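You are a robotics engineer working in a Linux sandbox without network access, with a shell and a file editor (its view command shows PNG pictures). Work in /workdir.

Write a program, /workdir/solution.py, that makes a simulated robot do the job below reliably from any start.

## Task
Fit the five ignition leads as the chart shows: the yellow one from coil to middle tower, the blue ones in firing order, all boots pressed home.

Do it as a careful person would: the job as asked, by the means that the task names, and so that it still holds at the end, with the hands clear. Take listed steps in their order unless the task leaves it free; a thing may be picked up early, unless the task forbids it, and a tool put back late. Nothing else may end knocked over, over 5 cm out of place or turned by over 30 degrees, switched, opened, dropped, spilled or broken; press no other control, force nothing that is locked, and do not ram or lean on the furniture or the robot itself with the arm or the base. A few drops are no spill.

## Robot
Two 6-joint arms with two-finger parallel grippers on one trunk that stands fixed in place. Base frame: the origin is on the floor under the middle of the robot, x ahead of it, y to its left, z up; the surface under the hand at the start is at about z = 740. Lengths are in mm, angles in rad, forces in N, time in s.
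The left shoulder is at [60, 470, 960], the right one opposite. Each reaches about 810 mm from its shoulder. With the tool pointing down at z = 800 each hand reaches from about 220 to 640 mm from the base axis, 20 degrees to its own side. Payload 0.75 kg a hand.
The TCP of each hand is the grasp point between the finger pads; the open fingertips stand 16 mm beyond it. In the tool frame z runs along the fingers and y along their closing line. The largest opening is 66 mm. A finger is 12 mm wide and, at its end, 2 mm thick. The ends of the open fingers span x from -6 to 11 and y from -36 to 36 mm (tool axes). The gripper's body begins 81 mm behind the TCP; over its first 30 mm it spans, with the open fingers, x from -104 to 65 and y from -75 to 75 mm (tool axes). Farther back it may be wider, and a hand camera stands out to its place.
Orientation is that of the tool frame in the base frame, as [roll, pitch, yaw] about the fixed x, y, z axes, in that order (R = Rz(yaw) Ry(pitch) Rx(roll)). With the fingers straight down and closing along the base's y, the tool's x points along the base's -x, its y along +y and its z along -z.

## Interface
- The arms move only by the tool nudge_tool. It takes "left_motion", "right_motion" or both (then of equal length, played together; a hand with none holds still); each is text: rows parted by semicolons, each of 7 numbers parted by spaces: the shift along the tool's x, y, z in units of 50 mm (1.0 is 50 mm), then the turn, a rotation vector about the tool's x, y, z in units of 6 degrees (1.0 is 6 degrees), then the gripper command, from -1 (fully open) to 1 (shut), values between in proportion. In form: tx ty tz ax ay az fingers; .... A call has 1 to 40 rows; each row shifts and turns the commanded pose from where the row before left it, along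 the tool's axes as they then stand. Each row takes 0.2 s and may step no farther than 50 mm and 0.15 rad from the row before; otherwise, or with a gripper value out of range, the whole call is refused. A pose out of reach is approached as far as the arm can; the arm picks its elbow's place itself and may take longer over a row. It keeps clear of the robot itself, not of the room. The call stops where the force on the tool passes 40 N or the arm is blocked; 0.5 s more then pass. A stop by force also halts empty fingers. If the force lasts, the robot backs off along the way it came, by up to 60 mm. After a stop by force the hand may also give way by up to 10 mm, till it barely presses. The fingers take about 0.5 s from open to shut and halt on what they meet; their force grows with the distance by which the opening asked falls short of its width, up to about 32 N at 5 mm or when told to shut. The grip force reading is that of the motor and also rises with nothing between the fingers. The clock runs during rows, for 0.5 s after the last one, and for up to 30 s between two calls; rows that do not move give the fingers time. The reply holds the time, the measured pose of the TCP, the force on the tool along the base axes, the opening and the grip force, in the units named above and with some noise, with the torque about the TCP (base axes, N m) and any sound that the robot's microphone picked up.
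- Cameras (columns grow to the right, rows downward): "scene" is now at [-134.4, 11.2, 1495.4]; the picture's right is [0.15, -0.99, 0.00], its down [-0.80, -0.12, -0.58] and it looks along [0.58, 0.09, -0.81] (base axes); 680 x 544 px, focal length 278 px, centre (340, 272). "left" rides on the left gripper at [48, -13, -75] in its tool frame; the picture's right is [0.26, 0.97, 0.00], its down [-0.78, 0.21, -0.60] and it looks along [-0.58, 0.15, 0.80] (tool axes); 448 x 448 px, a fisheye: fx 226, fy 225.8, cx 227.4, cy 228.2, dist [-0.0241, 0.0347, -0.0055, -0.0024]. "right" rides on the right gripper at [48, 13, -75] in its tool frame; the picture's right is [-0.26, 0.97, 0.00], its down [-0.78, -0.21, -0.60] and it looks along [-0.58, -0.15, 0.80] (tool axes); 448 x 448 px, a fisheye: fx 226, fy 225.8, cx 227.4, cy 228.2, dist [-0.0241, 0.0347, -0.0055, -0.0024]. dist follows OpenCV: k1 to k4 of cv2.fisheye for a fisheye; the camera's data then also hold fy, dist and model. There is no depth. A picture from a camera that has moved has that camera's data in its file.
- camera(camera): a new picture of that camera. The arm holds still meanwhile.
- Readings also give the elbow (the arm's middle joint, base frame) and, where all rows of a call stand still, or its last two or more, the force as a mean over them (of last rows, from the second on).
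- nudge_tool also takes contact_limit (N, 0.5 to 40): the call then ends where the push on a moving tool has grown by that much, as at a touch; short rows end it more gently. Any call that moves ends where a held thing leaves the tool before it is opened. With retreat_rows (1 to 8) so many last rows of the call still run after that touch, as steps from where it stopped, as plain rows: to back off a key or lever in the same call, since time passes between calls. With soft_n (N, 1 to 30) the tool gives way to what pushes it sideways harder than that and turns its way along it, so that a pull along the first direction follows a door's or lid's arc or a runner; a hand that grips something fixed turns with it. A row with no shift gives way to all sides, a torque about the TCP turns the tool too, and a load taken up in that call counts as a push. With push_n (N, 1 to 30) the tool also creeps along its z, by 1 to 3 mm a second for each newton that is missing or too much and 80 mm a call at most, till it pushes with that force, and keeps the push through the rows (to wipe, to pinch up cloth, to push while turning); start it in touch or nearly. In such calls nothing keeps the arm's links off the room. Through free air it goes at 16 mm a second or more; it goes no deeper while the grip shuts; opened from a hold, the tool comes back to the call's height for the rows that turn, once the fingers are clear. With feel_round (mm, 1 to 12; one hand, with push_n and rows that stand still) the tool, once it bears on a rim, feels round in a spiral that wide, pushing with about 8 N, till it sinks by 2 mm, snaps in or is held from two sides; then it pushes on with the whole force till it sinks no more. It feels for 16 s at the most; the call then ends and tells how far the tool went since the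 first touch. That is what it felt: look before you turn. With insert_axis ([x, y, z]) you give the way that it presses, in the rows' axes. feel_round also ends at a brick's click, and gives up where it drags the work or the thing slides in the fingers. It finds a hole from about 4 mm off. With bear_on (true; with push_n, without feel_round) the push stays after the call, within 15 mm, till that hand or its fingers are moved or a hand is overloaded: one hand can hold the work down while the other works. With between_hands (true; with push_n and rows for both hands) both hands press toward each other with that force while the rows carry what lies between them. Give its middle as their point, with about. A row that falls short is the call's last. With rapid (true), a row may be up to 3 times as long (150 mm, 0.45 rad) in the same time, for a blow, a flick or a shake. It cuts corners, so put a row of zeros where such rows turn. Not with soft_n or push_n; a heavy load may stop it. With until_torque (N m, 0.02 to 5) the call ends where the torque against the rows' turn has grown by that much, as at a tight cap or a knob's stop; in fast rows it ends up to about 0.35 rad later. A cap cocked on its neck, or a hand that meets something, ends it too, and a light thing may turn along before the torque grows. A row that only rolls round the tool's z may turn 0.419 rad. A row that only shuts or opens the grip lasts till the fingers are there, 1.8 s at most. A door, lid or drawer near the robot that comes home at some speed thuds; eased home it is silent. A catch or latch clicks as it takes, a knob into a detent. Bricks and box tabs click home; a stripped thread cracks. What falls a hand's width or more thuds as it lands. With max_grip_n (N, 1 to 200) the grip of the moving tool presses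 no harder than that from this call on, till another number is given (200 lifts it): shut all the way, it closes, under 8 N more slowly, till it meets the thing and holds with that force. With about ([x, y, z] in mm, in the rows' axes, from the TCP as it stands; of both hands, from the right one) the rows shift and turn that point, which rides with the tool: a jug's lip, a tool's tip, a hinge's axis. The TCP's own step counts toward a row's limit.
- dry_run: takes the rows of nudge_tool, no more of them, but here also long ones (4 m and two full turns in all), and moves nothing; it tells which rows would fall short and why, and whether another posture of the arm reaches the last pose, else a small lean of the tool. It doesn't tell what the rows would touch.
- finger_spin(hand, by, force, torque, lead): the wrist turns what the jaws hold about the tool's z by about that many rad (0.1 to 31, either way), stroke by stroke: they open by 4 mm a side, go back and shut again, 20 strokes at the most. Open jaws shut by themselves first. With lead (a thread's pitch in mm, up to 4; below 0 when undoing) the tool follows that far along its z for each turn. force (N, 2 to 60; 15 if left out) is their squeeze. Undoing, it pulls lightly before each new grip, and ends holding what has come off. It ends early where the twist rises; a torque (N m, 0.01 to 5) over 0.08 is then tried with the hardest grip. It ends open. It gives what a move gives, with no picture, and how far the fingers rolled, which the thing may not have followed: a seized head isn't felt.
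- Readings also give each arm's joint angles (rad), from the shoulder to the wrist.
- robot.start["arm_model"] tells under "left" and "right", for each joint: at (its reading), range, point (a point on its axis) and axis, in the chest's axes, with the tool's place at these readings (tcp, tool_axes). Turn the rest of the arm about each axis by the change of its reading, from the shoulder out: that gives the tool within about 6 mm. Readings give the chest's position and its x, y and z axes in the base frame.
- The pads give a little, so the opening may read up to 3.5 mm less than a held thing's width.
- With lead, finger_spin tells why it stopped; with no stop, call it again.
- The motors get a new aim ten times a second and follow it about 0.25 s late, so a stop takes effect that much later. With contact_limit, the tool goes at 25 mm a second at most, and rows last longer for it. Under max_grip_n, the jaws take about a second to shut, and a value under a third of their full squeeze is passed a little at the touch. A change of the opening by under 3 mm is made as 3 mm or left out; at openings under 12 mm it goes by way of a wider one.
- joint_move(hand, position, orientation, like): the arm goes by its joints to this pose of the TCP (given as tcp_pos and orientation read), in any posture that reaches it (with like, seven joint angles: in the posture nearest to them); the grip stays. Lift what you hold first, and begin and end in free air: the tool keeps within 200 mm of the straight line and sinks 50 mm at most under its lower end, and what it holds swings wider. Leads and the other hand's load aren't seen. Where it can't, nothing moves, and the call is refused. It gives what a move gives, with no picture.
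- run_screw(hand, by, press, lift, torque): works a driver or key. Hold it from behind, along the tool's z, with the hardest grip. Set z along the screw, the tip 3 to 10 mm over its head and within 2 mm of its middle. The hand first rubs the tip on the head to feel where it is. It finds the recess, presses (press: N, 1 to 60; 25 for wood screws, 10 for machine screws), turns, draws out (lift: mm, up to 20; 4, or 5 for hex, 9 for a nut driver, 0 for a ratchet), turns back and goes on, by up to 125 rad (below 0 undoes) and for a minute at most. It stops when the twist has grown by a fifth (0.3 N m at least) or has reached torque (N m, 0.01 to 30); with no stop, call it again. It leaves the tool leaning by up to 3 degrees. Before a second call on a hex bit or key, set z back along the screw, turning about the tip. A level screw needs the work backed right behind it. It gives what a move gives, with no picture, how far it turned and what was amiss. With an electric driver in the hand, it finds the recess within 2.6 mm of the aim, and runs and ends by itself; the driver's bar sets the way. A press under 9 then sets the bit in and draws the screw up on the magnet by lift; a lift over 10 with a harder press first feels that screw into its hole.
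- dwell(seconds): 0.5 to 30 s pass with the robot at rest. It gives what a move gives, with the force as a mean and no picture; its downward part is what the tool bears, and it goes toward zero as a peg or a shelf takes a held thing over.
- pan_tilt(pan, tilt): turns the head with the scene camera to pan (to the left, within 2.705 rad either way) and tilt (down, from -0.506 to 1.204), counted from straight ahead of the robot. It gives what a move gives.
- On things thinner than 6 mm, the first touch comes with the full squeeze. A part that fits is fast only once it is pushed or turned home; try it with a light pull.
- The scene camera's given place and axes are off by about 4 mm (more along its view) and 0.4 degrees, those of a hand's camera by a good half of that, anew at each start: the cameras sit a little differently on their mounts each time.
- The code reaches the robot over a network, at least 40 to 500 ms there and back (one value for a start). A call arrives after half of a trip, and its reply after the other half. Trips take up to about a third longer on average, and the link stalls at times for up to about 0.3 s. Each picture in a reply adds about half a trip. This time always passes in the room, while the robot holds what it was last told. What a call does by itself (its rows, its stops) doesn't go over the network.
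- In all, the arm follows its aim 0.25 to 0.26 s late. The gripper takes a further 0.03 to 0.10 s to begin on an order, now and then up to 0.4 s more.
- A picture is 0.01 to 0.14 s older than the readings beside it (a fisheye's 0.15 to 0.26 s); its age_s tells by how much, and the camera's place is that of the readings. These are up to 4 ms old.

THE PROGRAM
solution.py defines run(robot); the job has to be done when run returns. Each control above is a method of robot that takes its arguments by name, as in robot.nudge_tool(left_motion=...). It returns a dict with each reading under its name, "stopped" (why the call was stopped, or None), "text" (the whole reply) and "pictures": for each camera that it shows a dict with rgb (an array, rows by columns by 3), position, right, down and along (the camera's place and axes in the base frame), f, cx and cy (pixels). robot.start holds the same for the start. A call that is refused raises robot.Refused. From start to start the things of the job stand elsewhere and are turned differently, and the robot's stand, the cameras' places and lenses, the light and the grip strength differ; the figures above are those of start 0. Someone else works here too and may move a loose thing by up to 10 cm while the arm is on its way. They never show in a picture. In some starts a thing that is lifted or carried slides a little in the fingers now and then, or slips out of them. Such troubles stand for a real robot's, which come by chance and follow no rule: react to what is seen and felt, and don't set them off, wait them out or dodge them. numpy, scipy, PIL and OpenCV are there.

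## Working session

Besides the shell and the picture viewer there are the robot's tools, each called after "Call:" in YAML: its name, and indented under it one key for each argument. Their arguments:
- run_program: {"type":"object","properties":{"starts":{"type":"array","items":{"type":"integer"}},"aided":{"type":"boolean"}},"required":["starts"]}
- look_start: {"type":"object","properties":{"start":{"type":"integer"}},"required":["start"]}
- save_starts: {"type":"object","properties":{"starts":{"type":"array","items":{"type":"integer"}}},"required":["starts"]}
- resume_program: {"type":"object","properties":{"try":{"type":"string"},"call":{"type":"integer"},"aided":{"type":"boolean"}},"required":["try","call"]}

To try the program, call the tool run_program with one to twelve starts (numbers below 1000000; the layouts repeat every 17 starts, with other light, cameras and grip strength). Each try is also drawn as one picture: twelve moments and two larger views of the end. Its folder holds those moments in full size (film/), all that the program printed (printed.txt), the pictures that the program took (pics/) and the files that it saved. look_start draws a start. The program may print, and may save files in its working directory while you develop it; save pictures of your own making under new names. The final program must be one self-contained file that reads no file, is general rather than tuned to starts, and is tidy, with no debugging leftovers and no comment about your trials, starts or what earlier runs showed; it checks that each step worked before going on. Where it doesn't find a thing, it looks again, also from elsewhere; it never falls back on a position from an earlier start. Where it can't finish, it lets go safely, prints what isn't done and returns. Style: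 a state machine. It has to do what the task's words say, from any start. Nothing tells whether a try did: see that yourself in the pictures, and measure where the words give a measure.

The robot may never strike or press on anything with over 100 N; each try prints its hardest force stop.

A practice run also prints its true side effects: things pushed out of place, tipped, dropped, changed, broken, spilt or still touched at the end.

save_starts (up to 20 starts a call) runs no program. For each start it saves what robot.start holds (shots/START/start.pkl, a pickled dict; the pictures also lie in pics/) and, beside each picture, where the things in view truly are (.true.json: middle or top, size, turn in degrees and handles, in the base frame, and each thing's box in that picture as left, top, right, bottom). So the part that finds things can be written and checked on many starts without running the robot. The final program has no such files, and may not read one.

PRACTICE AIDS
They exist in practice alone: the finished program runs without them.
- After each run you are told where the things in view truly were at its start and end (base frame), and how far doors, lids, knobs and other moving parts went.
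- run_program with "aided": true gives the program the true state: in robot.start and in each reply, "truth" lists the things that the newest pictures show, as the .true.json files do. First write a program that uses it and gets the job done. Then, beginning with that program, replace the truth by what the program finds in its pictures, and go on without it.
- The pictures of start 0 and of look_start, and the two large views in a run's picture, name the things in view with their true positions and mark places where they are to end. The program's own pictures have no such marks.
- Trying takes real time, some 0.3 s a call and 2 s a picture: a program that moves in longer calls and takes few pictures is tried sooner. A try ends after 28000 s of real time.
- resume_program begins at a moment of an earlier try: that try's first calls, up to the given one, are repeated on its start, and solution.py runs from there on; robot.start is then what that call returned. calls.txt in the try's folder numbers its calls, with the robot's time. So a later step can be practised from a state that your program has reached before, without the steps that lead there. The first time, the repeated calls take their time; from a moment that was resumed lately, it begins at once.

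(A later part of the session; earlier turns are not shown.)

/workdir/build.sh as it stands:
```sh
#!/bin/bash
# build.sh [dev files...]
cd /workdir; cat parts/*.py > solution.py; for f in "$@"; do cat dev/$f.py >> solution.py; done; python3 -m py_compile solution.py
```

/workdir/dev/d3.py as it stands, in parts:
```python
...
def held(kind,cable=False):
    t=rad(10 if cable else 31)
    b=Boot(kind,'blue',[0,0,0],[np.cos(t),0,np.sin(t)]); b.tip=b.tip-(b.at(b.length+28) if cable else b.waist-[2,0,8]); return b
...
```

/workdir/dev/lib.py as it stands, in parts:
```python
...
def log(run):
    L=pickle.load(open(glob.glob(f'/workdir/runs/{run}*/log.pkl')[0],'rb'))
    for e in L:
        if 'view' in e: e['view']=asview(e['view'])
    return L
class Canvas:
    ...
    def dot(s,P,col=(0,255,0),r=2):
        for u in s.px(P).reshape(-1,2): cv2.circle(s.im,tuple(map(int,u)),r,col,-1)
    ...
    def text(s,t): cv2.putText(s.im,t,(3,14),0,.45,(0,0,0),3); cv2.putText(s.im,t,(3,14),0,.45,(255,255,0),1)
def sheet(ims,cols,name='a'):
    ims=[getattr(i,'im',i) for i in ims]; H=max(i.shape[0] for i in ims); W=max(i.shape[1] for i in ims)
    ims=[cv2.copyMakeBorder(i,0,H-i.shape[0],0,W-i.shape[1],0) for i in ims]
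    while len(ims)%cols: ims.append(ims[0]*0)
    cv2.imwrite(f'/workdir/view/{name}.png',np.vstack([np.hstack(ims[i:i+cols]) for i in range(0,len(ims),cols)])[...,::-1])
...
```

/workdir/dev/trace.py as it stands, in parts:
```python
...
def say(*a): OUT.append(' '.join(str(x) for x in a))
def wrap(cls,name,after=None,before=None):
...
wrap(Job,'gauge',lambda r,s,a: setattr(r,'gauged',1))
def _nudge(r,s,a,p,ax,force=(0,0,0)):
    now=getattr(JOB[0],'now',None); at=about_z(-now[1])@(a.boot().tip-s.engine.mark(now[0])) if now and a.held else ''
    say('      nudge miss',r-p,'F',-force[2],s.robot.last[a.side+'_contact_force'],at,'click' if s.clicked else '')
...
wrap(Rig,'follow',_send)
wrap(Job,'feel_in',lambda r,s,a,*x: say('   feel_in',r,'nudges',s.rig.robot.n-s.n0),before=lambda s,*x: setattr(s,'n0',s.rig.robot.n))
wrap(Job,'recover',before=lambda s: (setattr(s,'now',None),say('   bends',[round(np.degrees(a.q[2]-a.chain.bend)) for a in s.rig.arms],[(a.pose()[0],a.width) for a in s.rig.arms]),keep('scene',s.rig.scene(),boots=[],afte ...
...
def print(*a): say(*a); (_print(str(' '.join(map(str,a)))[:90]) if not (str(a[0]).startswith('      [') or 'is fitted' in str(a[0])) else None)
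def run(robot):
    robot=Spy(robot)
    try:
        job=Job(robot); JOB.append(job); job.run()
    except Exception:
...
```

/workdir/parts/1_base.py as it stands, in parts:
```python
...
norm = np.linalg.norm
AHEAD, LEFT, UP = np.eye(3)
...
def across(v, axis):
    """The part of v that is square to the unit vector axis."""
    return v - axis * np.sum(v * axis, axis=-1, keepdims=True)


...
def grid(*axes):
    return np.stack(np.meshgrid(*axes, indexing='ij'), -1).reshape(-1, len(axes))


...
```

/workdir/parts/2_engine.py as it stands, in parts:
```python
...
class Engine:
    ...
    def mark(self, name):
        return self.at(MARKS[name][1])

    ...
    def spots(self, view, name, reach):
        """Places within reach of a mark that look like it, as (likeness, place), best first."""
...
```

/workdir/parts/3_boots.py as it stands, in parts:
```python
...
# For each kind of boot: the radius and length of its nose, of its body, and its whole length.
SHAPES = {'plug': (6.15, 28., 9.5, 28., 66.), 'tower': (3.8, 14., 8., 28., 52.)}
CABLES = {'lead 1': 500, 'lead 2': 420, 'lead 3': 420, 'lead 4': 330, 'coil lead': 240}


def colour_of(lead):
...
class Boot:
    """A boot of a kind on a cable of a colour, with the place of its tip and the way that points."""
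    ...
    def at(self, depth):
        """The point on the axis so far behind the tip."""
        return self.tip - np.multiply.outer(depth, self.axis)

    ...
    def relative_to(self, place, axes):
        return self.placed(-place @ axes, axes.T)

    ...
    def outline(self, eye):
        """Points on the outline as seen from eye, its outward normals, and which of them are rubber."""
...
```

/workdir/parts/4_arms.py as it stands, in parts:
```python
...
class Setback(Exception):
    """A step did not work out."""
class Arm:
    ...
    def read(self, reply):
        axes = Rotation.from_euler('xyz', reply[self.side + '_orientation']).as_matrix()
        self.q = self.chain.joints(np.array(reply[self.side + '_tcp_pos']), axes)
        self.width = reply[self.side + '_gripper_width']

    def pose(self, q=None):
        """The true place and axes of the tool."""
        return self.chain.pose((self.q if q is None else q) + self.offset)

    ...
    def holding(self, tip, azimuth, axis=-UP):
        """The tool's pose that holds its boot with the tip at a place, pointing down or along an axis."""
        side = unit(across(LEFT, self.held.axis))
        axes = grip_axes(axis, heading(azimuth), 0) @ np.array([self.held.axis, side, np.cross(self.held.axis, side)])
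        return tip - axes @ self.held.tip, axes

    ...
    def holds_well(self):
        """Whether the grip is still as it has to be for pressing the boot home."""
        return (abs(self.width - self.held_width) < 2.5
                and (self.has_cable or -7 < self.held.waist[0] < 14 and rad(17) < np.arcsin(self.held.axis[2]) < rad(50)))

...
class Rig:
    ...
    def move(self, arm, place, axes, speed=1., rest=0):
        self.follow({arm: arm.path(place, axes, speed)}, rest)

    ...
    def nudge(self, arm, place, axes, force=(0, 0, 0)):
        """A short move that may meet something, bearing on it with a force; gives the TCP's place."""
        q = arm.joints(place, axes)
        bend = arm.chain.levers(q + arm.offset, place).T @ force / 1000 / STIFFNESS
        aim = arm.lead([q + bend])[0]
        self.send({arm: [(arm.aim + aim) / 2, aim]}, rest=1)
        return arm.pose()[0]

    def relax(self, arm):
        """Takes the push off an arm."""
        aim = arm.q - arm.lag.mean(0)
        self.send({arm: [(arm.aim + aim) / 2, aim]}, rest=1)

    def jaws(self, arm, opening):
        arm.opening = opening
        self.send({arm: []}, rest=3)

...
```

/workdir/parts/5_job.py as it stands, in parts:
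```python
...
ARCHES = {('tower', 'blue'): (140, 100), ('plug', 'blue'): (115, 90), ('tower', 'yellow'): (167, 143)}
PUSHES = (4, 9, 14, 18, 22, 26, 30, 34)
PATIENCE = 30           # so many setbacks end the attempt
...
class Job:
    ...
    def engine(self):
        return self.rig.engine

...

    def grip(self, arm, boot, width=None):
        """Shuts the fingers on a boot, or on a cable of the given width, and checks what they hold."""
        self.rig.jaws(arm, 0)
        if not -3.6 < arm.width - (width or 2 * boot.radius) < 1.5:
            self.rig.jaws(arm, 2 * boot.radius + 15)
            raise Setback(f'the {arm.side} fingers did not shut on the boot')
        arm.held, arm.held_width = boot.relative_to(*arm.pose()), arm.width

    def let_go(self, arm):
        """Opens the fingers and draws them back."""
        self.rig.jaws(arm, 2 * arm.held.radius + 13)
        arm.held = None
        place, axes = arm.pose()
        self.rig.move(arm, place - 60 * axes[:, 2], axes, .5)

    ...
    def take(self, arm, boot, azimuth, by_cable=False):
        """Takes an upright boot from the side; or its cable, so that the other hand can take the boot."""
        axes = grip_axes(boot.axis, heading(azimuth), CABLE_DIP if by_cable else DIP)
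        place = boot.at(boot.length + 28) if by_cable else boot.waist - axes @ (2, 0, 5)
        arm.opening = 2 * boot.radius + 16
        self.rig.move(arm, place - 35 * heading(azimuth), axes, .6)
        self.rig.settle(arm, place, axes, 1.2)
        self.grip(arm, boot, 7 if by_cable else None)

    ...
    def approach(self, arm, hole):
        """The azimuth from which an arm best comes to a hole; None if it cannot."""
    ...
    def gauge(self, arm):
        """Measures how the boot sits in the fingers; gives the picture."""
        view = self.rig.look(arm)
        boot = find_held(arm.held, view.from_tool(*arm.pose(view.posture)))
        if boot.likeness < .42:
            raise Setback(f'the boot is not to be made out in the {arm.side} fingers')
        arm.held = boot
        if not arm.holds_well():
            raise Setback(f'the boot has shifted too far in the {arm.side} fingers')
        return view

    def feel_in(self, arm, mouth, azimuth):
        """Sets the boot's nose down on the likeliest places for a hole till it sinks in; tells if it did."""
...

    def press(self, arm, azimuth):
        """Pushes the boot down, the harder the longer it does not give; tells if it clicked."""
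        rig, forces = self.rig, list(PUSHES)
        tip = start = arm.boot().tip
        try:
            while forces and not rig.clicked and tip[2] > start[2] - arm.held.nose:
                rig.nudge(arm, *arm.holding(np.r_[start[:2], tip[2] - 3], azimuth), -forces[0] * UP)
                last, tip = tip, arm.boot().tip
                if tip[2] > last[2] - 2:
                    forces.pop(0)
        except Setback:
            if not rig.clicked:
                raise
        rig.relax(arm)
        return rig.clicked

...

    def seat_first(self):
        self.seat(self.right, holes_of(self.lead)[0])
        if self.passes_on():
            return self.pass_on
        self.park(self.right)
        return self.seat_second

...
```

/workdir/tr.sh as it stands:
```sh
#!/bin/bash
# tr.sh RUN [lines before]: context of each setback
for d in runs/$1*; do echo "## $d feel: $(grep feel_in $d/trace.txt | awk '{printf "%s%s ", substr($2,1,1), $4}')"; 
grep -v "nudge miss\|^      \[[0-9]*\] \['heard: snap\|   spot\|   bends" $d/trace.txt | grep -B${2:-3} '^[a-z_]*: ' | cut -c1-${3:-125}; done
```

```bash
cd /workdir && awk '/seat tower 1/{p=1} /SEATED/{if(p){print;exit}} p' runs/022_start2/trace.txt | cut -c1-130 | sed 's/nudge miss//' | head -40; echo; awk '/seat plug 1/{p=1} /SEATED/{if(p){print;exit}} p' runs/022_start5/trace.txt | cut -c1-130 | sed 's/nudge miss//' | head -52;  grep -h 'grip left [0-9]\.' runs/02[12]*/trace.txt
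```

```text
   seat tower 1 0
   gauge [28.95 -0.94 23.92] 28.4 0.69
   spot tower 1 [(0.91, array([0.53, 0.07, 0.  ]))]
   gauge [28.95 -0.94 23.92] 28.4 0.74
       [-0.59 -0.66  0.05] F -0.0 [-9.4, -11.9, 5.1] [ 0.08 -0.6  -0.92] 
       [-0.18  0.12  3.73] F -0.0 [-16.7, -15.3, 11.3] [ 0.63  0.12 -1.21] 
       [ 0.21 -0.57 -4.77] F 0 [-1.0, 0.5, -8.8] [ 0.51 -0.76 -0.81] 
       [-0.24  0.47  0.78] F -0.0 [-9.5, -11.2, 4.2] [-0.4   0.44 -0.21] 
       [0.16 1.32 4.15] F -0.0 [-9.9, -8.0, 6.1] [ 0.23  1.32 -0.8 ] 
       [-0.34  1.09  0.81] F 0 [0.6, 1.9, -8.2] [-0.41  1.21  4.84] 
       [ 0.35 -0.91  0.2 ] F -0.0 [0.3, 2.6, 5.4] [ 0.01 -1.45 -0.82] 
       [ 0.46 -0.17  3.65] F -0.0 [-3.9, -3.4, 9.5] [ 0.4  -0.78 -1.31] 
       [1.07 2.21 1.45] F 0 [5.3, 7.8, -8.2] [0.97 1.87 5.47] 
       [0.06 0.07 0.41] F -0.0 [0.9, 2.4, 5.2] [ 1.89  0.23 -0.59] 
       [0.57 0.53 4.39] F -0.0 [-3.2, -2.4, 8.0] [ 2.57  0.7  -0.57] 
       [-0.93 -0.18  1.02] F 0 [2.1, 0.2, -9.2] [ 0.92 -0.25  5.04] 
       [ 0.2  -0.54  0.37] F -0.0 [-9.3, -10.3, 4.8] [-0.74 -0.5  -0.62] 
       [ 0.7  -0.35  2.87] F -0.0 [-13.4, -12.6, 8.2] [-0.24 -0.28 -2.13] 
       [-0.79 -0.53 -0.25] F 3.0 [-1.9, -3.2, 7.6] [-1.6  -0.94 -9.2 ] 
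   feel_in True nudges 36
       [ 0.22  0.36 -0.32] F 4.0 [1.6, 1.3, 8.5] [ -1.37  -0.65 -12.52] 
       [0.32 0.35 2.6 ] F 4.0 [-2.9, 2.4, 12.6] [ -1.26  -0.58 -12.92] 
      [97] ['heard: snap']
       [0.91 0.33 1.7 ] F 9.0 [1.2, 3.7, 17.3] [ -0.66  -0.51 -14.22] click
   SEATED tower 1 right tip-hole along/side/z [ -0.83  -0.01 -14.32] axis [-0.  0. -1.]

   seat plug 1 0
   gauge [35.34  0.06 26.81] 33.8 0.71
   spot plug 1 [(0.95, array([ 0.36, -0.05,  0.  ]))]
   gauge [35.34  0.06 26.81] 33.8 0.62
       [-0.19  0.84 -1.51] F -0.0 [-1.0, 2.1, 4.3] [-0.13  0.84 -2.53] 
       [-0.05  0.17 -0.34] F -0.0 [1.3, -0.5, 4.7] [ 0.15  0.04 -5.35] 
       [-0.28  0.13 -1.87] F 3.0 [4.8, -1.3, 5.5] [ -0.    -0.09 -10.88] 
   feel_in True nudges 4
       [0.19 0.5  1.1 ] F 4.0 [5.4, -3.2, 8.0] [  0.12   0.05 -12.77] 
       [-0.01  0.49 -2.16] F 9.0 [7.4, -2.7, 9.0] [ -0.23   0.07 -17.95] 
       [-0.14  0.52 -2.87] F 9.0 [7.5, -3.5, 9.2] [ -0.47   0.12 -23.83] 
       [-0.16  0.3  -0.34] F 9.0 [5.2, 0.8, 12.7] [ -0.22   0.09 -27.18] 
       [-0.06  0.23  2.53] F 9.0 [-0.9, 3.5, 18.7] [  0.01   0.08 -27.64] 
       [0.13 0.05 2.07] F 14.0 [3.0, -0.6, 20.8] [  0.11  -0.19 -28.58] 
       [ 0.11 -0.    2.91] F 18.0 [4.7, 2.0, 25.0] [  0.18  -0.12 -28.67] 
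       [ 0.12 -0.1   2.9 ] F 22.0 [7.3, -2.8, 28.9] [  0.18  -0.21 -28.76] 
       [ 0.1  -0.02  2.88] F 26.0 [4.9, -0.3, 32.4] [  0.17  -0.19 -28.88] 
       [ 0.2  -0.01  3.  ] F 30.0 [9.5, -4.7, 37.1] [  0.27  -0.18 -28.88] 
      [136] ['stopped in row 3 (left hand): the force on the tool passed its limit at 43 N (the readings are from after the stop);
seat_second: stopped in row 3 (left hand): the force on the tool passed its limit at 43 N (the readings are from after the stop); 
   bends [94, 101] [(array([520.71, 179.46, 833.79]), 17.2), (array([ 296.67, -382.01, 1052.88]), 28.5)]
== recover ['lead 1'] call 137 t 245.7
      [139] ['stopped in row 5 (left hand): the force on the tool passed its limit at 40 N (the readings are from after the stop);
recover: stopped in row 5 (left hand): the force on the tool passed its limit at 40 N (the readings are from after the stop); the 
   bends [94, 101] [(array([520.3 , 179.25, 842.67]), 17.2), (array([ 296.77, -382.11, 1052.88]), 28.5)]
== recover ['lead 1'] call 140 t 249.7
== seat_second ['lead 1'] call 143 t 256.2
   seat plug 1 0
   gauge [34.37 -0.3  28.5 ] 36.3 0.65
   spot plug 1 [(0.95, array([ 0.38, -0.15,  0.  ]))]
   gauge [34.37 -0.3  28.5 ] 36.3 0.57
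       [ 0.02 -0.33 -1.61] F -0.0 [1.9, -2.7, 4.9] [ 0.33 -0.53 -2.62] 
       [ 0.11 -0.26  1.12] F -0.0 [-2.8, 2.8, 8.3] [ 0.6  -0.39 -3.88] 
       [-0.26  0.03 -2.91] F 3.0 [2.3, -0.5, 5.5] [  0.13  -0.03 -11.91] 
   feel_in True nudges 7
       [-0.14  0.01 -3.88] F 4.0 [3.8, -2.5, 6.1] [ -0.08  -0.02 -18.79] 
       [-0.05 -0.11 -3.93] F 4.0 [3.8, -2.3, 6.0] [  0.01  -0.11 -25.72] 
       [0.42 0.02 1.32] F 4.0 [0.7, 0.1, 11.2] [  0.71  -0.24 -27.39] 
       [ 0.43 -0.07  2.58] F 9.0 [-4.5, 5.0, 18.3] [  0.66  -0.19 -27.8 ] 
       [ 0.43 -0.15  2.17] F 14.0 [3.2, -1.2, 21.2] [  0.59  -0.49 -28.62] 
       [ 0.61 -0.21  2.8 ] F 18.0 [2.9, -1.7, 28.2] [  0.86  -0.67 -28.81] 
       [ 0.52 -0.1   3.  ] F 22.0 [-0.7, 2.1, 29.6] [  0.77  -0.5  -28.8 ] 
       [ 0.62 -0.1   2.89] F 26.0 [5.0, -3.8, 35.3] [  0.87  -0.5  -28.9 ] 
       [ 0.62 -0.1   2.99] F 30.0 [8.3, -4.1, 37.7] [  0.87  -0.5  -28.9 ] 
      [164] ['stopped in row 2 (left hand): the force on the tool passed its limit at 41 N (the readings are from after the stop);
seat_second: stopped in row 2 (left hand): the force on the tool passed its limit at 41 N (the readings are from after the stop); 
   bends [93, 101] [(array([521.22, 179.25, 834.03]), 17.2), (array([ 296.86, -382.32, 1052.87]), 31.5)]
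== recover ['lead 1'] call 165 t 283.6
== lay_down ['lead 1'] call 168 t 289.7
== unplug ['lead 1'] call 173 t 303.0
   grip right 14.4 [ 0.38 -0.53  4.35] 33.1
       [-0.26 -0.12 -3.88] F -4.0 [-0.2, -3.8, -8.9]  
   grip left 3.8 [49.48  1.24  9.17] 10.2
   grip left 3.8 [49.53 -0.09  7.85] 9.8
   grip left 4.3 [50.2   0.74  9.02] 10.1
   grip left 3.9 [50.41  0.83  8.32] 9.9
   grip left 3.6 [49.    1.26  8.66] 10.5
```

```bash
cd /workdir && cat > dev/pr.py <<'EOF'
import sys,glob,re
for f in sorted(sum([glob.glob(f'/workdir/runs/{r}*/trace.txt') for r in sys.argv[1:]],[])):
    print(f.split('/')[-2]); cur=None
    for l in open(f):
        if l.startswith('   seat '): hole=' '.join(l.split()[1:-1])
        if l.startswith('   gauge'): g=l.split(']')[1].split()[0]
        if 'feel_in True' in l: cur=[]; continue
        if cur is not None:
            if 'nudge miss' in l:
                v=re.findall(r'\[([^\]]*)\]',l); F=float(v[1].split(',')[2]); d=-float(v[2].split()[2]); cur.append('%.1f@%.0f%s'%(d,F,'*' if 'click' in l else ''))
            elif 'heard' in l and 'snap' in l: pass
            else: print('  ',hole,g,' '.join(cur[-7:]),'' if 'SEATED' in l else 'FAIL'); cur=None
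EOF
python3 dev/pr.py 022_start4 022_start5 022_start2
```

```text
022_start2
   tower 1 28.4 12.5@8 12.9@13 14.2@17* 
   plug 1 32.0 17.9@8 19.2@8 25.0@7 26.7@13 26.7@20 26.7@23 27.3@23* 
   tower 3 25.9 13.1@11 13.8@15* 
   plug 3 33.0 17.4@8 23.1@6 26.6@8 26.7@12 26.9@18 27.6@21* 
   middle tower 28.9 12.4@13 12.9@16 13.2@20 14.1@22* 
   coil 31.8 11.9@10 12.3@16 12.3@22 12.7@23 13.7@27* 
   tower 2 29.7 13.2@12 14.6@16* 
   plug 2 31.2 19.3@9 21.3@9 22.6@8 26.7@10 26.8@16 26.9@20 27.7@21* 
   tower 4 28.0 12.9@12 13.1@14 13.7@19* 
   plug 4 34.6 20.1@10 21.9@11 24.1@18 24.6@18 25.4@23 25.9@23 26.3@30 
022_start4
   tower 1 27.6 11.9@11 12.5@19 13.1@20 13.5@23* 
   plug 1 32.8 18.1@8 21.4@10 23.5@10 24.9@9 26.9@15 26.8@19 27.4@22* 
   tower 3 27.5 12.5@10 12.4@14 12.6@20 13.2@24* 
   plug 3 33.6 16.3@6 19.9@7 23.1@7 26.2@8 26.7@12 27.9@14* 
   middle tower 29.3 12.7@12 13.3@15 13.7@21* 
   coil 32.6 10.3@10 10.8@16 11.2@20 11.2@22 11.6@27 
   tower 2 31.7 12.0@10 13.2@10 14.2@17* 
   plug 2 31.1 16.2@7 18.1@10 21.7@11 25.3@13 26.6@19 26.7@24 27.3@23* 
   tower 4 32.1 11.2@11 11.5@18 12.1@21 12.3@24 13.4@28* 
   plug 4 30.5 12.1@7 16.9@11 18.5@13 18.8@21 19.2@26 19.9@28 20.6@32 FAIL
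   plug 4 30.5 15.1@8 16.8@14 17.1@21 17.6@23 18.0@28 18.6@32 FAIL
   plug 4 31.8 15.8@9 18.7@8 21.0@10 22.9@10 27.1@13 27.3@16 28.0@21* 
022_start5
   tower 1 28.9 10.7@12 11.7@15 12.3@20 12.7@23 14.0@26* 
   plug 1 33.8 27.2@13 27.6@19 28.6@21 28.7@25 28.8@29 28.9@32 28.9@37 FAIL
   plug 1 36.3 27.4@11 27.8@18 28.6@21 28.8@28 28.8@30 28.9@35 28.9@38 FAIL
   tower 1 30.6 13.1@10 14.0@15 14.5@20* 
   plug 1 32.8 20.1@10 23.1@9 25.5@10 27.3@10 27.7@17 27.7@21 28.7@23* 
   tower 3 28.5 12.3@12 12.5@14 12.8@20 13.2@23 13.6@26* 
   plug 3 32.2 22.1@6 25.4@6 26.7@9 27.2@15 28.3@18* 
   middle tower 28.5 12.0@12 12.3@15 12.7@20 13.2@23 14.0@24* 
   coil 30.9 11.8@12 12.9@17 14.8@19* 
   tower 2 27.9 9.1@10 9.5@13 9.9@18 11.1@23 11.7@26 12.5@32 13.2@33* 
   plug 2 33.9 13.7@7 18.2@8 23.6@7 26.9@9 27.0@12 27.2@16 28.2@17* 
   tower 4 31.2 12.9@13 13.3@17 13.6@20 13.7@22* 
   plug 4 31.2 14.9@8 16.9@10 21.8@11 25.3@12 26.9@17 27.3@21 28.2@23* 
```

```bash
cd /workdir && cp solution.py tmp/sol_022.py && cat > solution.py <<'EOF'
import numpy as np
from scipy.spatial.transform import Rotation
def run(robot):
    r=robot.start
    def show(r):
        ex=[l for l in r['text'].split('\n') if not l.startswith(('left_','right_','chest','head','t:'))]
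        print(r['left_tcp_pos'],r['left_contact_force'],r['left_gripper_width'],ex)
    def truth():
        t=robot.camera(camera='left')['truth']; t=t['things'] if isinstance(t,dict) else t
        print([b for b in t if 'plug boot' in b['name'] and b['centre'][2]>800])
    show(r); truth()
    up=Rotation.from_euler('xyz',r['left_orientation']).as_matrix()[2]
    for k in range(14):
        s=up*(6 if k<4 else 4)/50
        r=robot.nudge_tool(left_motion='%f %f %f 0 0 0 1; 0 0 0 0 0 0 1'%tuple(s)); show(r)
    truth()
EOF
```

```text
(no output)
```

Call:
resume_program:
  try: "022_start5"
  call: 135
  aided: true

```text
start 5: the program ran to its end; ended at 262 s after 16 calls; force stops 2, the hardest at 55 N; side effects: ig lead1 a is still touched; picture: runs/023_start5/film.png
truly, at the start (base frame, mm): blue plug lead middle [299.0, -135.0, 744.0]; plug boot middle [286.0, 145.0, 749.0], turned -176.0 degrees; tower boot middle [326.0, -408.0, 748.0], turned -171.0 degrees; blue plug lead middle [362.0, -21.0, 744.0]; plug boot middle [382.0, 219.0, 751.0], turned 176.0 degrees; tower boot middle [350.0, -255.0, 748.0], turned 178.0 degrees; blue plug lead middle [384.0, -124.0, 746.0]; plug boot middle [429.0, 111.0, 750.0], turned 153.0 degrees; tower boot middle [364.0, -357.0, 748.0], turned 176.0 degrees; blue plug lead middle [399.0, 185.0, 745.0]; plug boot middle [378.0, 380.0, 749.0], turned -174.0 degrees; tower boot middle [417.0, -3.0, 748.0], turned -174.0 degrees; yellow coil lead middle [412.0, -284.0, 745.0]; tower boot middle [395.0, -141.0, 748.0], turned -174.0 degrees; tower boot middle [432.0, -426.0, 748.0], turned -172.0 degrees
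truly, at the end (base frame, mm): blue plug lead middle [553.0, 19.0, 957.0]; plug boot middle [524.0, 175.0, 824.0], turned -160.0 degrees; tower boot middle [550.0, -155.0, 846.0], turned 22.0 degrees; blue plug lead middle [362.0, -21.0, 744.0]; plug boot middle [382.0, 219.0, 751.0], turned 176.0 degrees; tower boot middle [350.0, -255.0, 748.0], turned 178.0 degrees; blue plug lead middle [384.0, -124.0, 746.0]; plug boot middle [429.0, 111.0, 750.0], turned 153.0 degrees; tower boot middle [364.0, -357.0, 748.0], turned 176.0 degrees; blue plug lead middle [399.0, 185.0, 745.0]; plug boot middle [378.0, 380.0, 749.0], turned -174.0 degrees; tower boot middle [417.0, -3.0, 748.0], turned -174.0 degrees; yellow coil lead middle [412.0, -284.0, 745.0]; tower boot middle [395.0, -141.0, 748.0], turned -174.0 degrees; tower boot middle [432.0, -426.0, 748.0], turned -172.0 degrees; wiring chart middle [780.0, -59.0, 873.0], turned -75.0 degrees
 1, 'foot_top_z': [788.0, 855.0]}]
[519.9, 190.1, 827.2] [15.0, -7.6, 28.6] 17.2 ["left joints allow a turn about the tool's z of: [5.236, -0.698]"]
[519.6, 190.1, 827.5] [19.7, -9.8, 21.6] 17.2 ["left joints allow a turn about the tool's z of: [5.236, -0.873]"]
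[519.5, 190.2, 828.0] [25.7, -12.2, 14.0] 17.2 ["left joints allow a turn about the tool's z of: [5.236, -0.873]"]
[518.6, 189.9, 828.2] [31.8, -15.8, 7.0] 17.4 ["left joints allow a turn about the tool's z of: [5.236, -0.873]"]
[518.6, 189.4, 828.7] [4.9, -0.6, -4.6] 17.2 ["left joints allow a turn about the tool's z of: [5.236, -0.873]", 'stops so far: 1, the hardest at 55 N', 'stopped in row 2 (left hand): the force on the tool passed its limit at 55 N (the readings are from after the stop); the commanded pose is now the measured one']
[518.9, 189.3, 829.8] [3.3, -1.2, -2.6] 17.2 ["left joints allow a turn about the tool's z of: [5.236, -0.873]", 'stops so far: 1, the hardest at 55 N']
[518.9, 189.2, 829.8] [8.4, -4.7, -7.3] 17.2 ["left joints allow a turn about the tool's z of: [5.236, -0.873]", 'stops so far: 1, the hardest at 55 N']
[518.7, 189.1, 830.0] [14.7, -8.6, -13.8] 17.2 ["left joints allow a turn about the tool's z of: [5.061, -0.873]", 'stops so far: 1, the hardest at 55 N']
[518.6, 189.0, 830.5] [20.7, -12.8, -19.2] 17.2 ["left joints allow a turn about the tool's z of: [5.061, -0.873]", 'stops so far: 1, the hardest at 55 N']
[518.4, 188.9, 830.8] [21.3, -12.6, -20.9] 17.2 ["left joints allow a turn about the tool's z of: [5.061, -0.873]", 'stops so far: 1, the hardest at 55 N']
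[518.3, 188.7, 831.5] [26.5, -16.2, -26.0] 17.4 ["left joints allow a turn about the tool's z of: [5.061, -0.873]", 'stops so far: 1, the hardest at 55 N']
[518.4, 188.5, 831.7] [6.5, -0.6, -6.6] 17.4 ["left joints allow a turn about the tool's z of: [5.061, -0.873]", 'stops so far: 2, the hardest at 55 N', 'stopped in row 2 (left hand): the force on the tool passed its limit at 40 N (the readings are from after the stop); the commanded pose is now the measured one']
[518.6, 188.3, 831.9] [6.3, -0.8, -6.7] 17.4 ["left joints allow a turn about the tool's z of: [5.061, -0.873]", 'stops so far: 2, the hardest at 55 N']
[518.6, 188.2, 832.0] [9.8, -3.4, -9.3] 17.4 ["left joints allow a turn about the tool's z of: [5.061, -1.047]", 'stops so far: 2, the hardest at 55 N']
[{'name': 'plug boot', 'centre': [524.0, 175.0, 824.0], 'size': [20.0, 20.0, 66.0], 'yaw': -160.0, 'tilt': 1, 'foot_top_z': [791.0, 858.0]}]
```

```bash
cd /workdir && head -2 runs/023_start5/printed.txt | cut -c1-400; grep -n 'heard' runs/022_start5/trace.txt | head -8; awk '/== unplug/{p=1} /== hang/{if(p){print;exit}} p' runs/022_start5/trace.txt | cut -c1-130; cat > solution.py <<'EOF'
import numpy as np
from scipy.spatial.transform import Rotation
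def run(robot):
    r=robot.start
    def show(r):
        ex=[l for l in r['text'].split('\n') if not l.startswith(('left','right','chest','head','t:'))]
        print(r['left_tcp_pos'],r['left_contact_force'],r['left_gripper_width'],ex)
    def truth():
        t=robot.camera(camera='left')['truth']; t=t['things'] if isinstance(t,dict) else t
        print([(b['centre'],b['tilt'],b['foot_top_z']) for b in t if 'plug boot' in b['name'] and b['centre'][2]>800])
    show(r); truth()
    for k in range(2):
        r=robot.nudge_tool(left_motion='0 0 0 0 0 0 0.0; 0 0 0 0 0 0 0.0;0 0 0 0 0 0 0.0'); show(r); truth()
    r=robot.nudge_tool(left_motion='0 0 -0.5 0 0 0 0.0; 0 0 -0.5 0 0 0 0.0;0 0 -0.5 0 0 0 0.0'); show(r); truth()
    show(robot.dwell(seconds=3)); truth()
EOF
```

```text
[519.9, 190.1, 827.2] [8.5, -5.4, 36.5] 17.2 ["left joints allow a turn about the tool's z of: [5.236, -0.698]"]
[{'name': 'plug boot', 'centre': [525.0, 175.0, 821.0], 'size': [20.0, 20.0, 66.0], 'yaw': -158.0, 'tilt': 1, 'foot_top_z': [788.0, 855.0]}]
52:      [112] ['heard: snap']
108:      [185] ['heard: pop']
147:      [253] ['heard: snap']
167:      [275] ['heard: snap']
201:      [332] ['heard: snap']
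218:      [354] ['heard: snap']
273:      [450] ['heard: snap']
292:      [489] ['heard: snap']
== unplug ['lead 1'] call 173 t 303.0
   grip right 14.4 [ 0.38 -0.53  4.35] 33.1
      nudge miss [-0.26 -0.12 -3.88] F -4.0 [-0.2, -3.8, -8.9]  
      [185] ['heard: pop']
      nudge miss [0.54 0.21 0.16] F -9.0 [-3.7, -2.7, -12.3]  
      nudge miss [1.89 0.64 0.74] F -14.0 [-2.8, 3.6, -17.3]  
      nudge miss [2.29 0.67 2.05] F -18.0 [-6.2, -1.2, -20.0]  
      nudge miss [4.06 1.22 4.86] F -22.0 [-3.3, 1.5, -22.9]  
      nudge miss [14.26  9.39 55.04] F -26.0 [-0.1, -0.6, -6.6]  
   gauge [27.68 -0.47 15.25] 21.4 0.7
== hang ['lead 1'] call 191 t 335.4
```

Call:
resume_program:
  try: "022_start5"
  call: 136
  aided: true

```text
start 5: the program ran to its end; ended at 256 s after 9 calls; force stops 1, the hardest at 43 N; side effects: none; picture: runs/024_start5/film.png
truly, at the start (base frame, mm): blue plug lead middle [299.0, -135.0, 744.0]; plug boot middle [286.0, 145.0, 749.0], turned -176.0 degrees; tower boot middle [326.0, -408.0, 748.0], turned -171.0 degrees; blue plug lead middle [362.0, -21.0, 744.0]; plug boot middle [382.0, 219.0, 751.0], turned 176.0 degrees; tower boot middle [350.0, -255.0, 748.0], turned 178.0 degrees; blue plug lead middle [384.0, -124.0, 746.0]; plug boot middle [429.0, 111.0, 750.0], turned 153.0 degrees; tower boot middle [364.0, -357.0, 748.0], turned 176.0 degrees; blue plug lead middle [399.0, 185.0, 745.0]; plug boot middle [378.0, 380.0, 749.0], turned -174.0 degrees; tower boot middle [417.0, -3.0, 748.0], turned -174.0 degrees; yellow coil lead middle [412.0, -284.0, 745.0]; tower boot middle [395.0, -141.0, 748.0], turned -174.0 degrees; tower boot middle [432.0, -426.0, 748.0], turned -172.0 degrees
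truly, at the end (base frame, mm): blue plug lead middle [555.0, 19.0, 955.0]; plug boot middle [525.0, 175.0, 821.0], turned -157.0 degrees; tower boot middle [550.0, -155.0, 846.0], turned 22.0 degrees; blue plug lead middle [362.0, -21.0, 744.0]; plug boot middle [382.0, 219.0, 751.0], turned 176.0 degrees; tower boot middle [350.0, -255.0, 748.0], turned 178.0 degrees; blue plug lead middle [384.0, -124.0, 746.0]; plug boot middle [429.0, 111.0, 750.0], turned 153.0 degrees; tower boot middle [364.0, -357.0, 748.0], turned 176.0 degrees; blue plug lead middle [399.0, 185.0, 745.0]; plug boot middle [378.0, 380.0, 749.0], turned -174.0 degrees; tower boot middle [417.0, -3.0, 748.0], turned -174.0 degrees; yellow coil lead middle [412.0, -284.0, 745.0]; tower boot middle [395.0, -141.0, 748.0], turned -174.0 degrees; tower boot middle [432.0, -426.0, 748.0], turned -172.0 degrees; wiring chart middle [780.0, -59.0, 873.0], turned -75.0 degrees
[519.7, 190.1, 827.8] [-1.4, 0.2, -0.3] 17.2 ['stops so far: 1, the hardest at 43 N', 'stopped in row 3 (left hand): the force on the tool passed its limit at 43 N (the readings are from after the stop); the commanded pose is now the measured one']
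[([525.0, 175.0, 821.0], 1, [788.0, 855.0])]
[519.7, 189.9, 827.7] [2.6, -3.9, -0.3] 33.3 ['heard: snap', 'stops so far: 1, the hardest at 43 N']
[([525.0, 175.0, 821.0], 0, [788.0, 854.0])]
[519.7, 189.9, 827.7] [0.9, -3.9, -0.4] 33.3 ['stops so far: 1, the hardest at 43 N']
[([525.0, 175.0, 821.0], 0, [788.0, 854.0])]
[460.5, 189.5, 862.4] [9.2, -9.1, -7.8] 33.3 ['stops so far: 1, the hardest at 43 N']
[([525.0, 175.0, 821.0], 0, [788.0, 854.0])]
[459.8, 189.8, 862.6] [8.9, -9.2, -8.5] 33.3 ['stops so far: 1, the hardest at 43 N']
[([525.0, 175.0, 821.0], 0, [788.0, 854.0])]
```

```bash
cd /workdir
awk '/seat plug 4/{p=1} p' runs/022_start4/trace.txt | cut -c1-110 | sed 's/nudge miss//' | grep -v 'bends\|spot\|stopped' | head -52 | tail -42; ls runs/022_start3/pics | grep left.png | sed -n '22,30p' | tr '\n' ' '
```

```text
       [-0.14  0.46  1.39] F 9.0 [6.3, -0.9, 13.3] [ -0.74   0.83 -18.51] 
       [0.01 0.47 2.68] F 14.0 [5.2, 4.1, 21.3] [ -0.5    0.82 -18.84] 
       [0.12 0.66 2.6 ] F 18.0 [2.2, 5.8, 25.5] [ -0.39   1.04 -19.25] 
       [0.31 0.66 2.33] F 22.0 [6.9, -2.2, 27.8] [ -0.35   0.93 -19.95] 
       [0.32 0.76 2.43] F 26.0 [10.8, -5.2, 32.3] [ -0.39   0.77 -20.56] 
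== recover ['lead 4'] call 804 t 1114.4
== seat_second ['lead 4'] call 807 t 1119.4
   seat plug 4 0
   gauge [38.78  0.87 30.5 ] 30.5 0.66
   gauge [38.78  0.87 30.5 ] 30.5 0.69
       [ 0.55 -0.45  1.97] F -0.0 [-8.6, 10.2, 5.0] [-0.38 -0.68  0.99] 
       [ 0.69 -0.15  1.35] F -0.0 [-0.2, -1.5, 7.6] [-0.19 -0.45 -3.63] 
       [ 0.62 -0.04  5.17] F 3.0 [-2.0, -3.4, 13.2] [-0.03 -0.35 -3.78] 
       [ 0.05  1.17 -4.48] F 9.0 [11.4, -12.4, 9.0] [ -1.14   0.53 -14.5 ] 
   feel_in True nudges 10
       [0.22 0.65 2.4 ] F 4.0 [5.7, 0.8, 8.5] [ -1.1    0.18 -15.14] 
       [0.39 0.05 1.38] F 9.0 [7.0, -7.3, 13.9] [ -0.74   0.12 -16.77] 
       [0.35 0.06 2.68] F 14.0 [1.7, 4.2, 20.8] [ -0.76   0.32 -17.09] 
       [0.54 0.46 2.48] F 18.0 [9.0, -7.2, 22.7] [ -0.59   0.67 -17.62] 
       [0.64 0.66 2.6 ] F 22.0 [10.5, -5.9, 28.3] [ -0.49   0.83 -18.02] 
       [0.76 0.76 2.42] F 26.0 [14.3, -7.2, 32.0] [ -0.48   0.87 -18.62] 
== recover ['lead 4'] call 829 t 1143.2
== seat_second ['lead 4'] call 832 t 1148.2
   seat plug 4 0
   gauge [38.05  0.93 31.48] 31.8 0.68
   gauge [38.05  0.93 31.48] 31.8 0.72
       [-0.17  0.29 -1.06] F -0.0 [-2.9, 5.1, 4.5] [-1.32 -0.33 -2.08] 
       [0.34 0.38 1.95] F -0.0 [0.6, 0.9, 5.6] [-0.61 -0.39 -3.05] 
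       [0.5  1.18 1.8 ] F 3.0 [1.9, -0.5, 7.2] [-0.27  0.32 -7.17] 
   feel_in True nudges 5
       [-0.07  0.05 -0.27] F 4.0 [1.8, 0.8, 7.7] [ -0.27   0.22 -10.43] 
       [0.07 0.06 0.34] F 4.0 [2.1, 2.4, 9.6] [ -0.22   0.33 -13.09] 
       [0.24 0.26 0.35] F 4.0 [3.9, -3.0, 8.9] [ -0.08   0.46 -15.75] 
       [0.2  0.16 0.07] F 4.0 [5.9, -5.3, 7.9] [ -0.24   0.32 -18.71] 
       [0.18 0.06 0.77] F 4.0 [0.0, 6.5, 9.8] [ -0.18   0.22 -20.96] 
       [0.04 0.26 1.06] F 4.0 [-0.8, 6.0, 9.7] [ -0.33   0.47 -22.92] 
       [ 0.27  0.27 -1.19] F 9.0 [3.9, 2.2, 12.6] [ -0.06   0.3  -27.12] 
       [0.29 0.26 2.82] F 9.0 [0.3, 4.2, 16.2] [ -0.05   0.26 -27.31] 
      [850] ['heard: snap']
       [0.85 0.56 2.29] F 14.0 [3.9, 1.0, 20.9] [  0.52   0.64 -28.04] click
   SEATED plug 4 left tip-hole along/side/z [  0.14  -0.34 -28.62] axis [-0. -0. -1.]
lead 4 is fitted
276_left.png 295_left.png 297_left.png 299_left.png 342_left.png 344_left.png 346_left.png 360_left.png 362_left.png 
```

```bash
cd /workdir/dev && python3 - <<'EOF'
from lib import *
ims=[]
for run,idx in (('022_start3',[2,5]),('022_start5',[3,5]),('022_start2',[2])):
    S=[e for e in log(run) if e['tag']=='hung']
    for i in idx:
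        e=S[i]; B=Boot(e['kind'],e['colour'],e['tip'],e['axis']); c=Canvas(e['view'],1.6,B.at(60),(80,110),1.5)
        c.dot(B.outline(e['view'].place)[0],r=1); c.dot(B.at(B.length+28),(255,0,0),3); c.text(run); ims.append(c)
sheet(ims,5)
EOF
```

```text
(no output)
```

View /workdir/view/a.png

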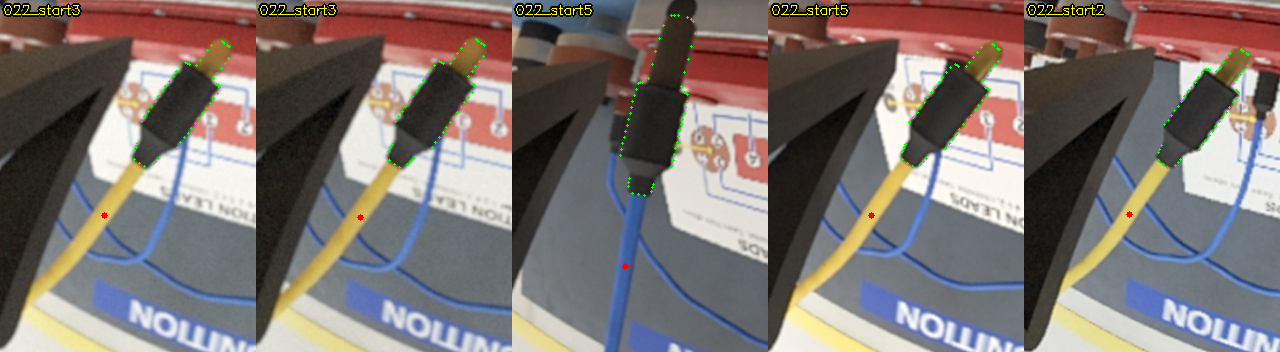

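```bash
cd /workdir && cat > dev/hop.py <<'EOF'
import sys,glob,re,numpy as np
np.set_printoptions(precision=2,suppress=True,linewidth=200)
R={'tower':[],'plug':[]}; C={}
for f in sorted(sum([glob.glob(f'/workdir/runs/{r}*/trace.txt') for r in sys.argv[1:]],[])):
    cur=None; hops=[]
    for l in open(f):
        if l.startswith('   seat '): hole=' '.join(l.split()[1:-1]); cur=[]; hops=[]
        if cur is None: continue
        if 'nudge miss' in l:
            v=re.findall(r'\[([^\]]*)\]',l)
            if len(v)<3: continue
            if ' F 0 ' in l: hops.append(cur); cur=[]
            else: cur.append(np.array(v[2].split(),float))
        if 'SEATED' in l:
            inside=[p for p in cur if p[2]<-8]; c=np.median(inside,axis=0)[:2]; k='plug' if 'plug' in hole else 'tower'
            C.setdefault((k if hole!='coil' else 'coil',l.split('tip-hole')[0].split()[-1]),[]).append(c)
            for h in hops+[cur]:
                if len(h)>1: R[k].append([*(h[0][:2]-c),np.linalg.norm(h[0][:2]-c),-h[1][2],-h[-1][2]])
            cur=None
for k,v in R.items():
    v=np.array(v); print(k)
    for a,b in zip([0,.4,.7,1,1.3,1.7,2.2],[.4,.7,1,1.3,1.7,2.2,9]):
        m=(v[:,2]>=a)&(v[:,2]<b)
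        if m.any(): print('  ',a,b,m.sum(),'in %.2f'%(v[m,4]>6.5).mean(),'stall',np.sort(v[m&(v[:,4]<6.5),4])[::3])
for k,v in C.items(): print(k,len(v),np.mean(v,0),np.std(v,0))
EOF
python3 dev/hop.py 022; ls -l --time-style=full-iso runs/022_start*/film.png | cut -c30-
```

```text
tower
   0 0.4 5 in 0.60 stall [2.06]
   0.4 0.7 7 in 0.86 stall [0.74]
   0.7 1 7 in 0.57 stall [0.6]
   1 1.3 9 in 0.33 stall [1.41 3.41]
   1.3 1.7 16 in 0.19 stall [0.33 0.92 1.1  1.27 1.49]
   1.7 2.2 24 in 0.08 stall [0.38 0.53 0.58 0.78 0.86 0.96 1.11 1.56]
   2.2 9 59 in 0.00 stall [-0.3  -0.24 -0.17 -0.15 -0.14  0.13  0.27  0.31  0.36  0.37  0.45  0.46  0.47  0.49  0.57  0.6   0.72  0.79  0.89  1.16]
plug
   0 0.4 1 in 1.00 stall []
   0.4 0.7 5 in 1.00 stall []
   0.7 1 1 in 1.00 stall []
   1 1.3 3 in 1.00 stall []
   1.3 1.7 4 in 1.00 stall []
('tower', 'right') 18 [-1.47 -0.  ] [0.52 0.51]
('plug', 'left') 14 [-0.11  0.07] [0.22 0.34]
('coil', 'right') 3 [-1.32  0.14] [0.36 0.22]
712 1970-01-01 00:00:00.000000000 +0000 runs/022_start2/film.png
489 1970-01-01 00:00:00.000000000 +0000 runs/022_start3/film.png
618 1970-01-01 00:00:00.000000000 +0000 runs/022_start4/film.png
787 1970-01-01 00:00:00.000000000 +0000 runs/022_start5/film.png
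```

```bash
cd /workdir && python3 - <<'EOF'
p='parts/3_boots.py'; s=open(p).read()
s=s.replace("'tower': (3.8, 14.,","'tower': (3.85, 14.,")
open(p,'w').write(s)
p='parts/5_job.py'; s=open(p).read()
a=s.index("    def grip(self"); b=s.index("    def let_go(")
s=s[:a]+'''    def grip(self, arm, boot, by_cable=False):
        """Shuts the fingers on a boot, or on its cable, and checks what they hold."""
        self.rig.jaws(arm, 0)
        width = arm.width
        if not -4.5 < width - (CABLE_WIDTH if by_cable else 2 * boot.radius) < 1.5:
            self.rig.jaws(arm, 2 * boot.radius + 15)
            raise Setback(f'the {arm.side} fingers shut to {width} mm, so not on the lead')
        boot = boot.relative_to(*arm.pose())
        arm.held = Boot(boot.kind, boot.colour, across(boot.tip, LEFT), across(boot.axis, LEFT))
        arm.held_width = width

'''+s[b:]
s=s.replace("self.grip(arm, boot, 7 if by_cable else None)","self.grip(arm, boot, by_cable)")
s=s.replace('''        if boot.likeness < .42:
            raise Setback(f'the boot is not to be made out in the {arm.side} fingers')
        arm.held = boot
''','''        if boot.likeness < .3:
            raise Setback(f'the boot is not to be made out in the {arm.side} fingers')
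        if boot.likeness > .45:
            arm.held = boot
''')
a=s.index("    def press(self"); b=s.index("    def seat_first(")
s=s[:a]+'''    def push(self, arm, azimuth, forces):
        """Pushes the boot down till it clicks, with the next of the forces whenever it does not give."""
        rig, forces = self.rig, list(forces)
        tip = start = arm.boot().tip
        try:
            while forces and not rig.clicked and tip[2] > start[2] - arm.held.nose:
                rig.nudge(arm, *arm.holding(np.r_[start[:2], tip[2] - 3], azimuth), -forces[0] * UP)
                last, tip = tip, arm.boot().tip
                if tip[2] > last[2] - 2:
                    forces.pop(0)
        except Setback:
            if not arm.holds_well():
                raise
        rig.relax(arm)

    def press_home(self, arm, azimuth):
        """Presses a boot that is in its hole till it clicks, which it does only when it stands straight.

        Between pushes the fingers open, so that it can right itself.
        """
        rig = self.rig
        for hardest in (5, 6, 7, 8):
            self.push(arm, azimuth, PUSHES[:hardest])
            if not rig.clicked:
                rig.jaws(arm, 2 * arm.held.radius + 5)
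            if rig.clicked:
                return True
            self.grip(arm, arm.boot())
        return rig.clicked

    def seat(self, arm, hole):
        """Steers the held boot into a hole, presses it home and lets go."""
        rig, mouth, azimuth = self.rig, self.engine.mark(hole), self.approach(arm, hole)
        rig.clicked = False
        for height in (42, 30):
            rig.move(arm, *arm.holding(mouth + height * UP, azimuth), .7, rest=1)
            for _, place in self.engine.spots(self.gauge(arm), hole, 4)[:1]:
                mouth = place
            rig.move(arm, *arm.holding(mouth + 10 * UP, azimuth), .5)
            if self.feel_in(arm, mouth, azimuth):
                break
        else:
            raise Setback(f'the boot does not go into {hole}')
        if not self.press_home(arm, azimuth):
            raise Setback(f'the boot did not click into {hole}')
        self.seated.add(hole)
        self.strikes = 0
        self.let_go(arm)

'''+s[b:]
s=s.replace("PUSHES = (4, 9, 14, 18, 22, 26, 30, 34)","PUSHES = (4, 9, 13, 17, 21, 24, 27, 30)")
open(p,'w').write(s)
p='parts/3_boots.py'; s=open(p).read()
s=s.replace("'coil lead': 240}\n","'coil lead': 240}\nCABLE_WIDTH = 6.5\n")
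open(p,'w').write(s)
p='dev/trace.py'; s=open(p).read()
s=s.replace("wrap(Job,'feel_in'","wrap(Job,'push',before=lambda s,a,az,f: len(f)>5 and say('   again',len(f)))\nwrap(Job,'feel_in'")
s=s.replace("def _nudge(r,s,a,p,ax,force=(0,0,0)):","def _nudge(r,s,a,p,ax,force=(0,0,0)):")
open(p,'w').write(s)
EOF
./build.sh hooks trace
```

```text
(no output)
```

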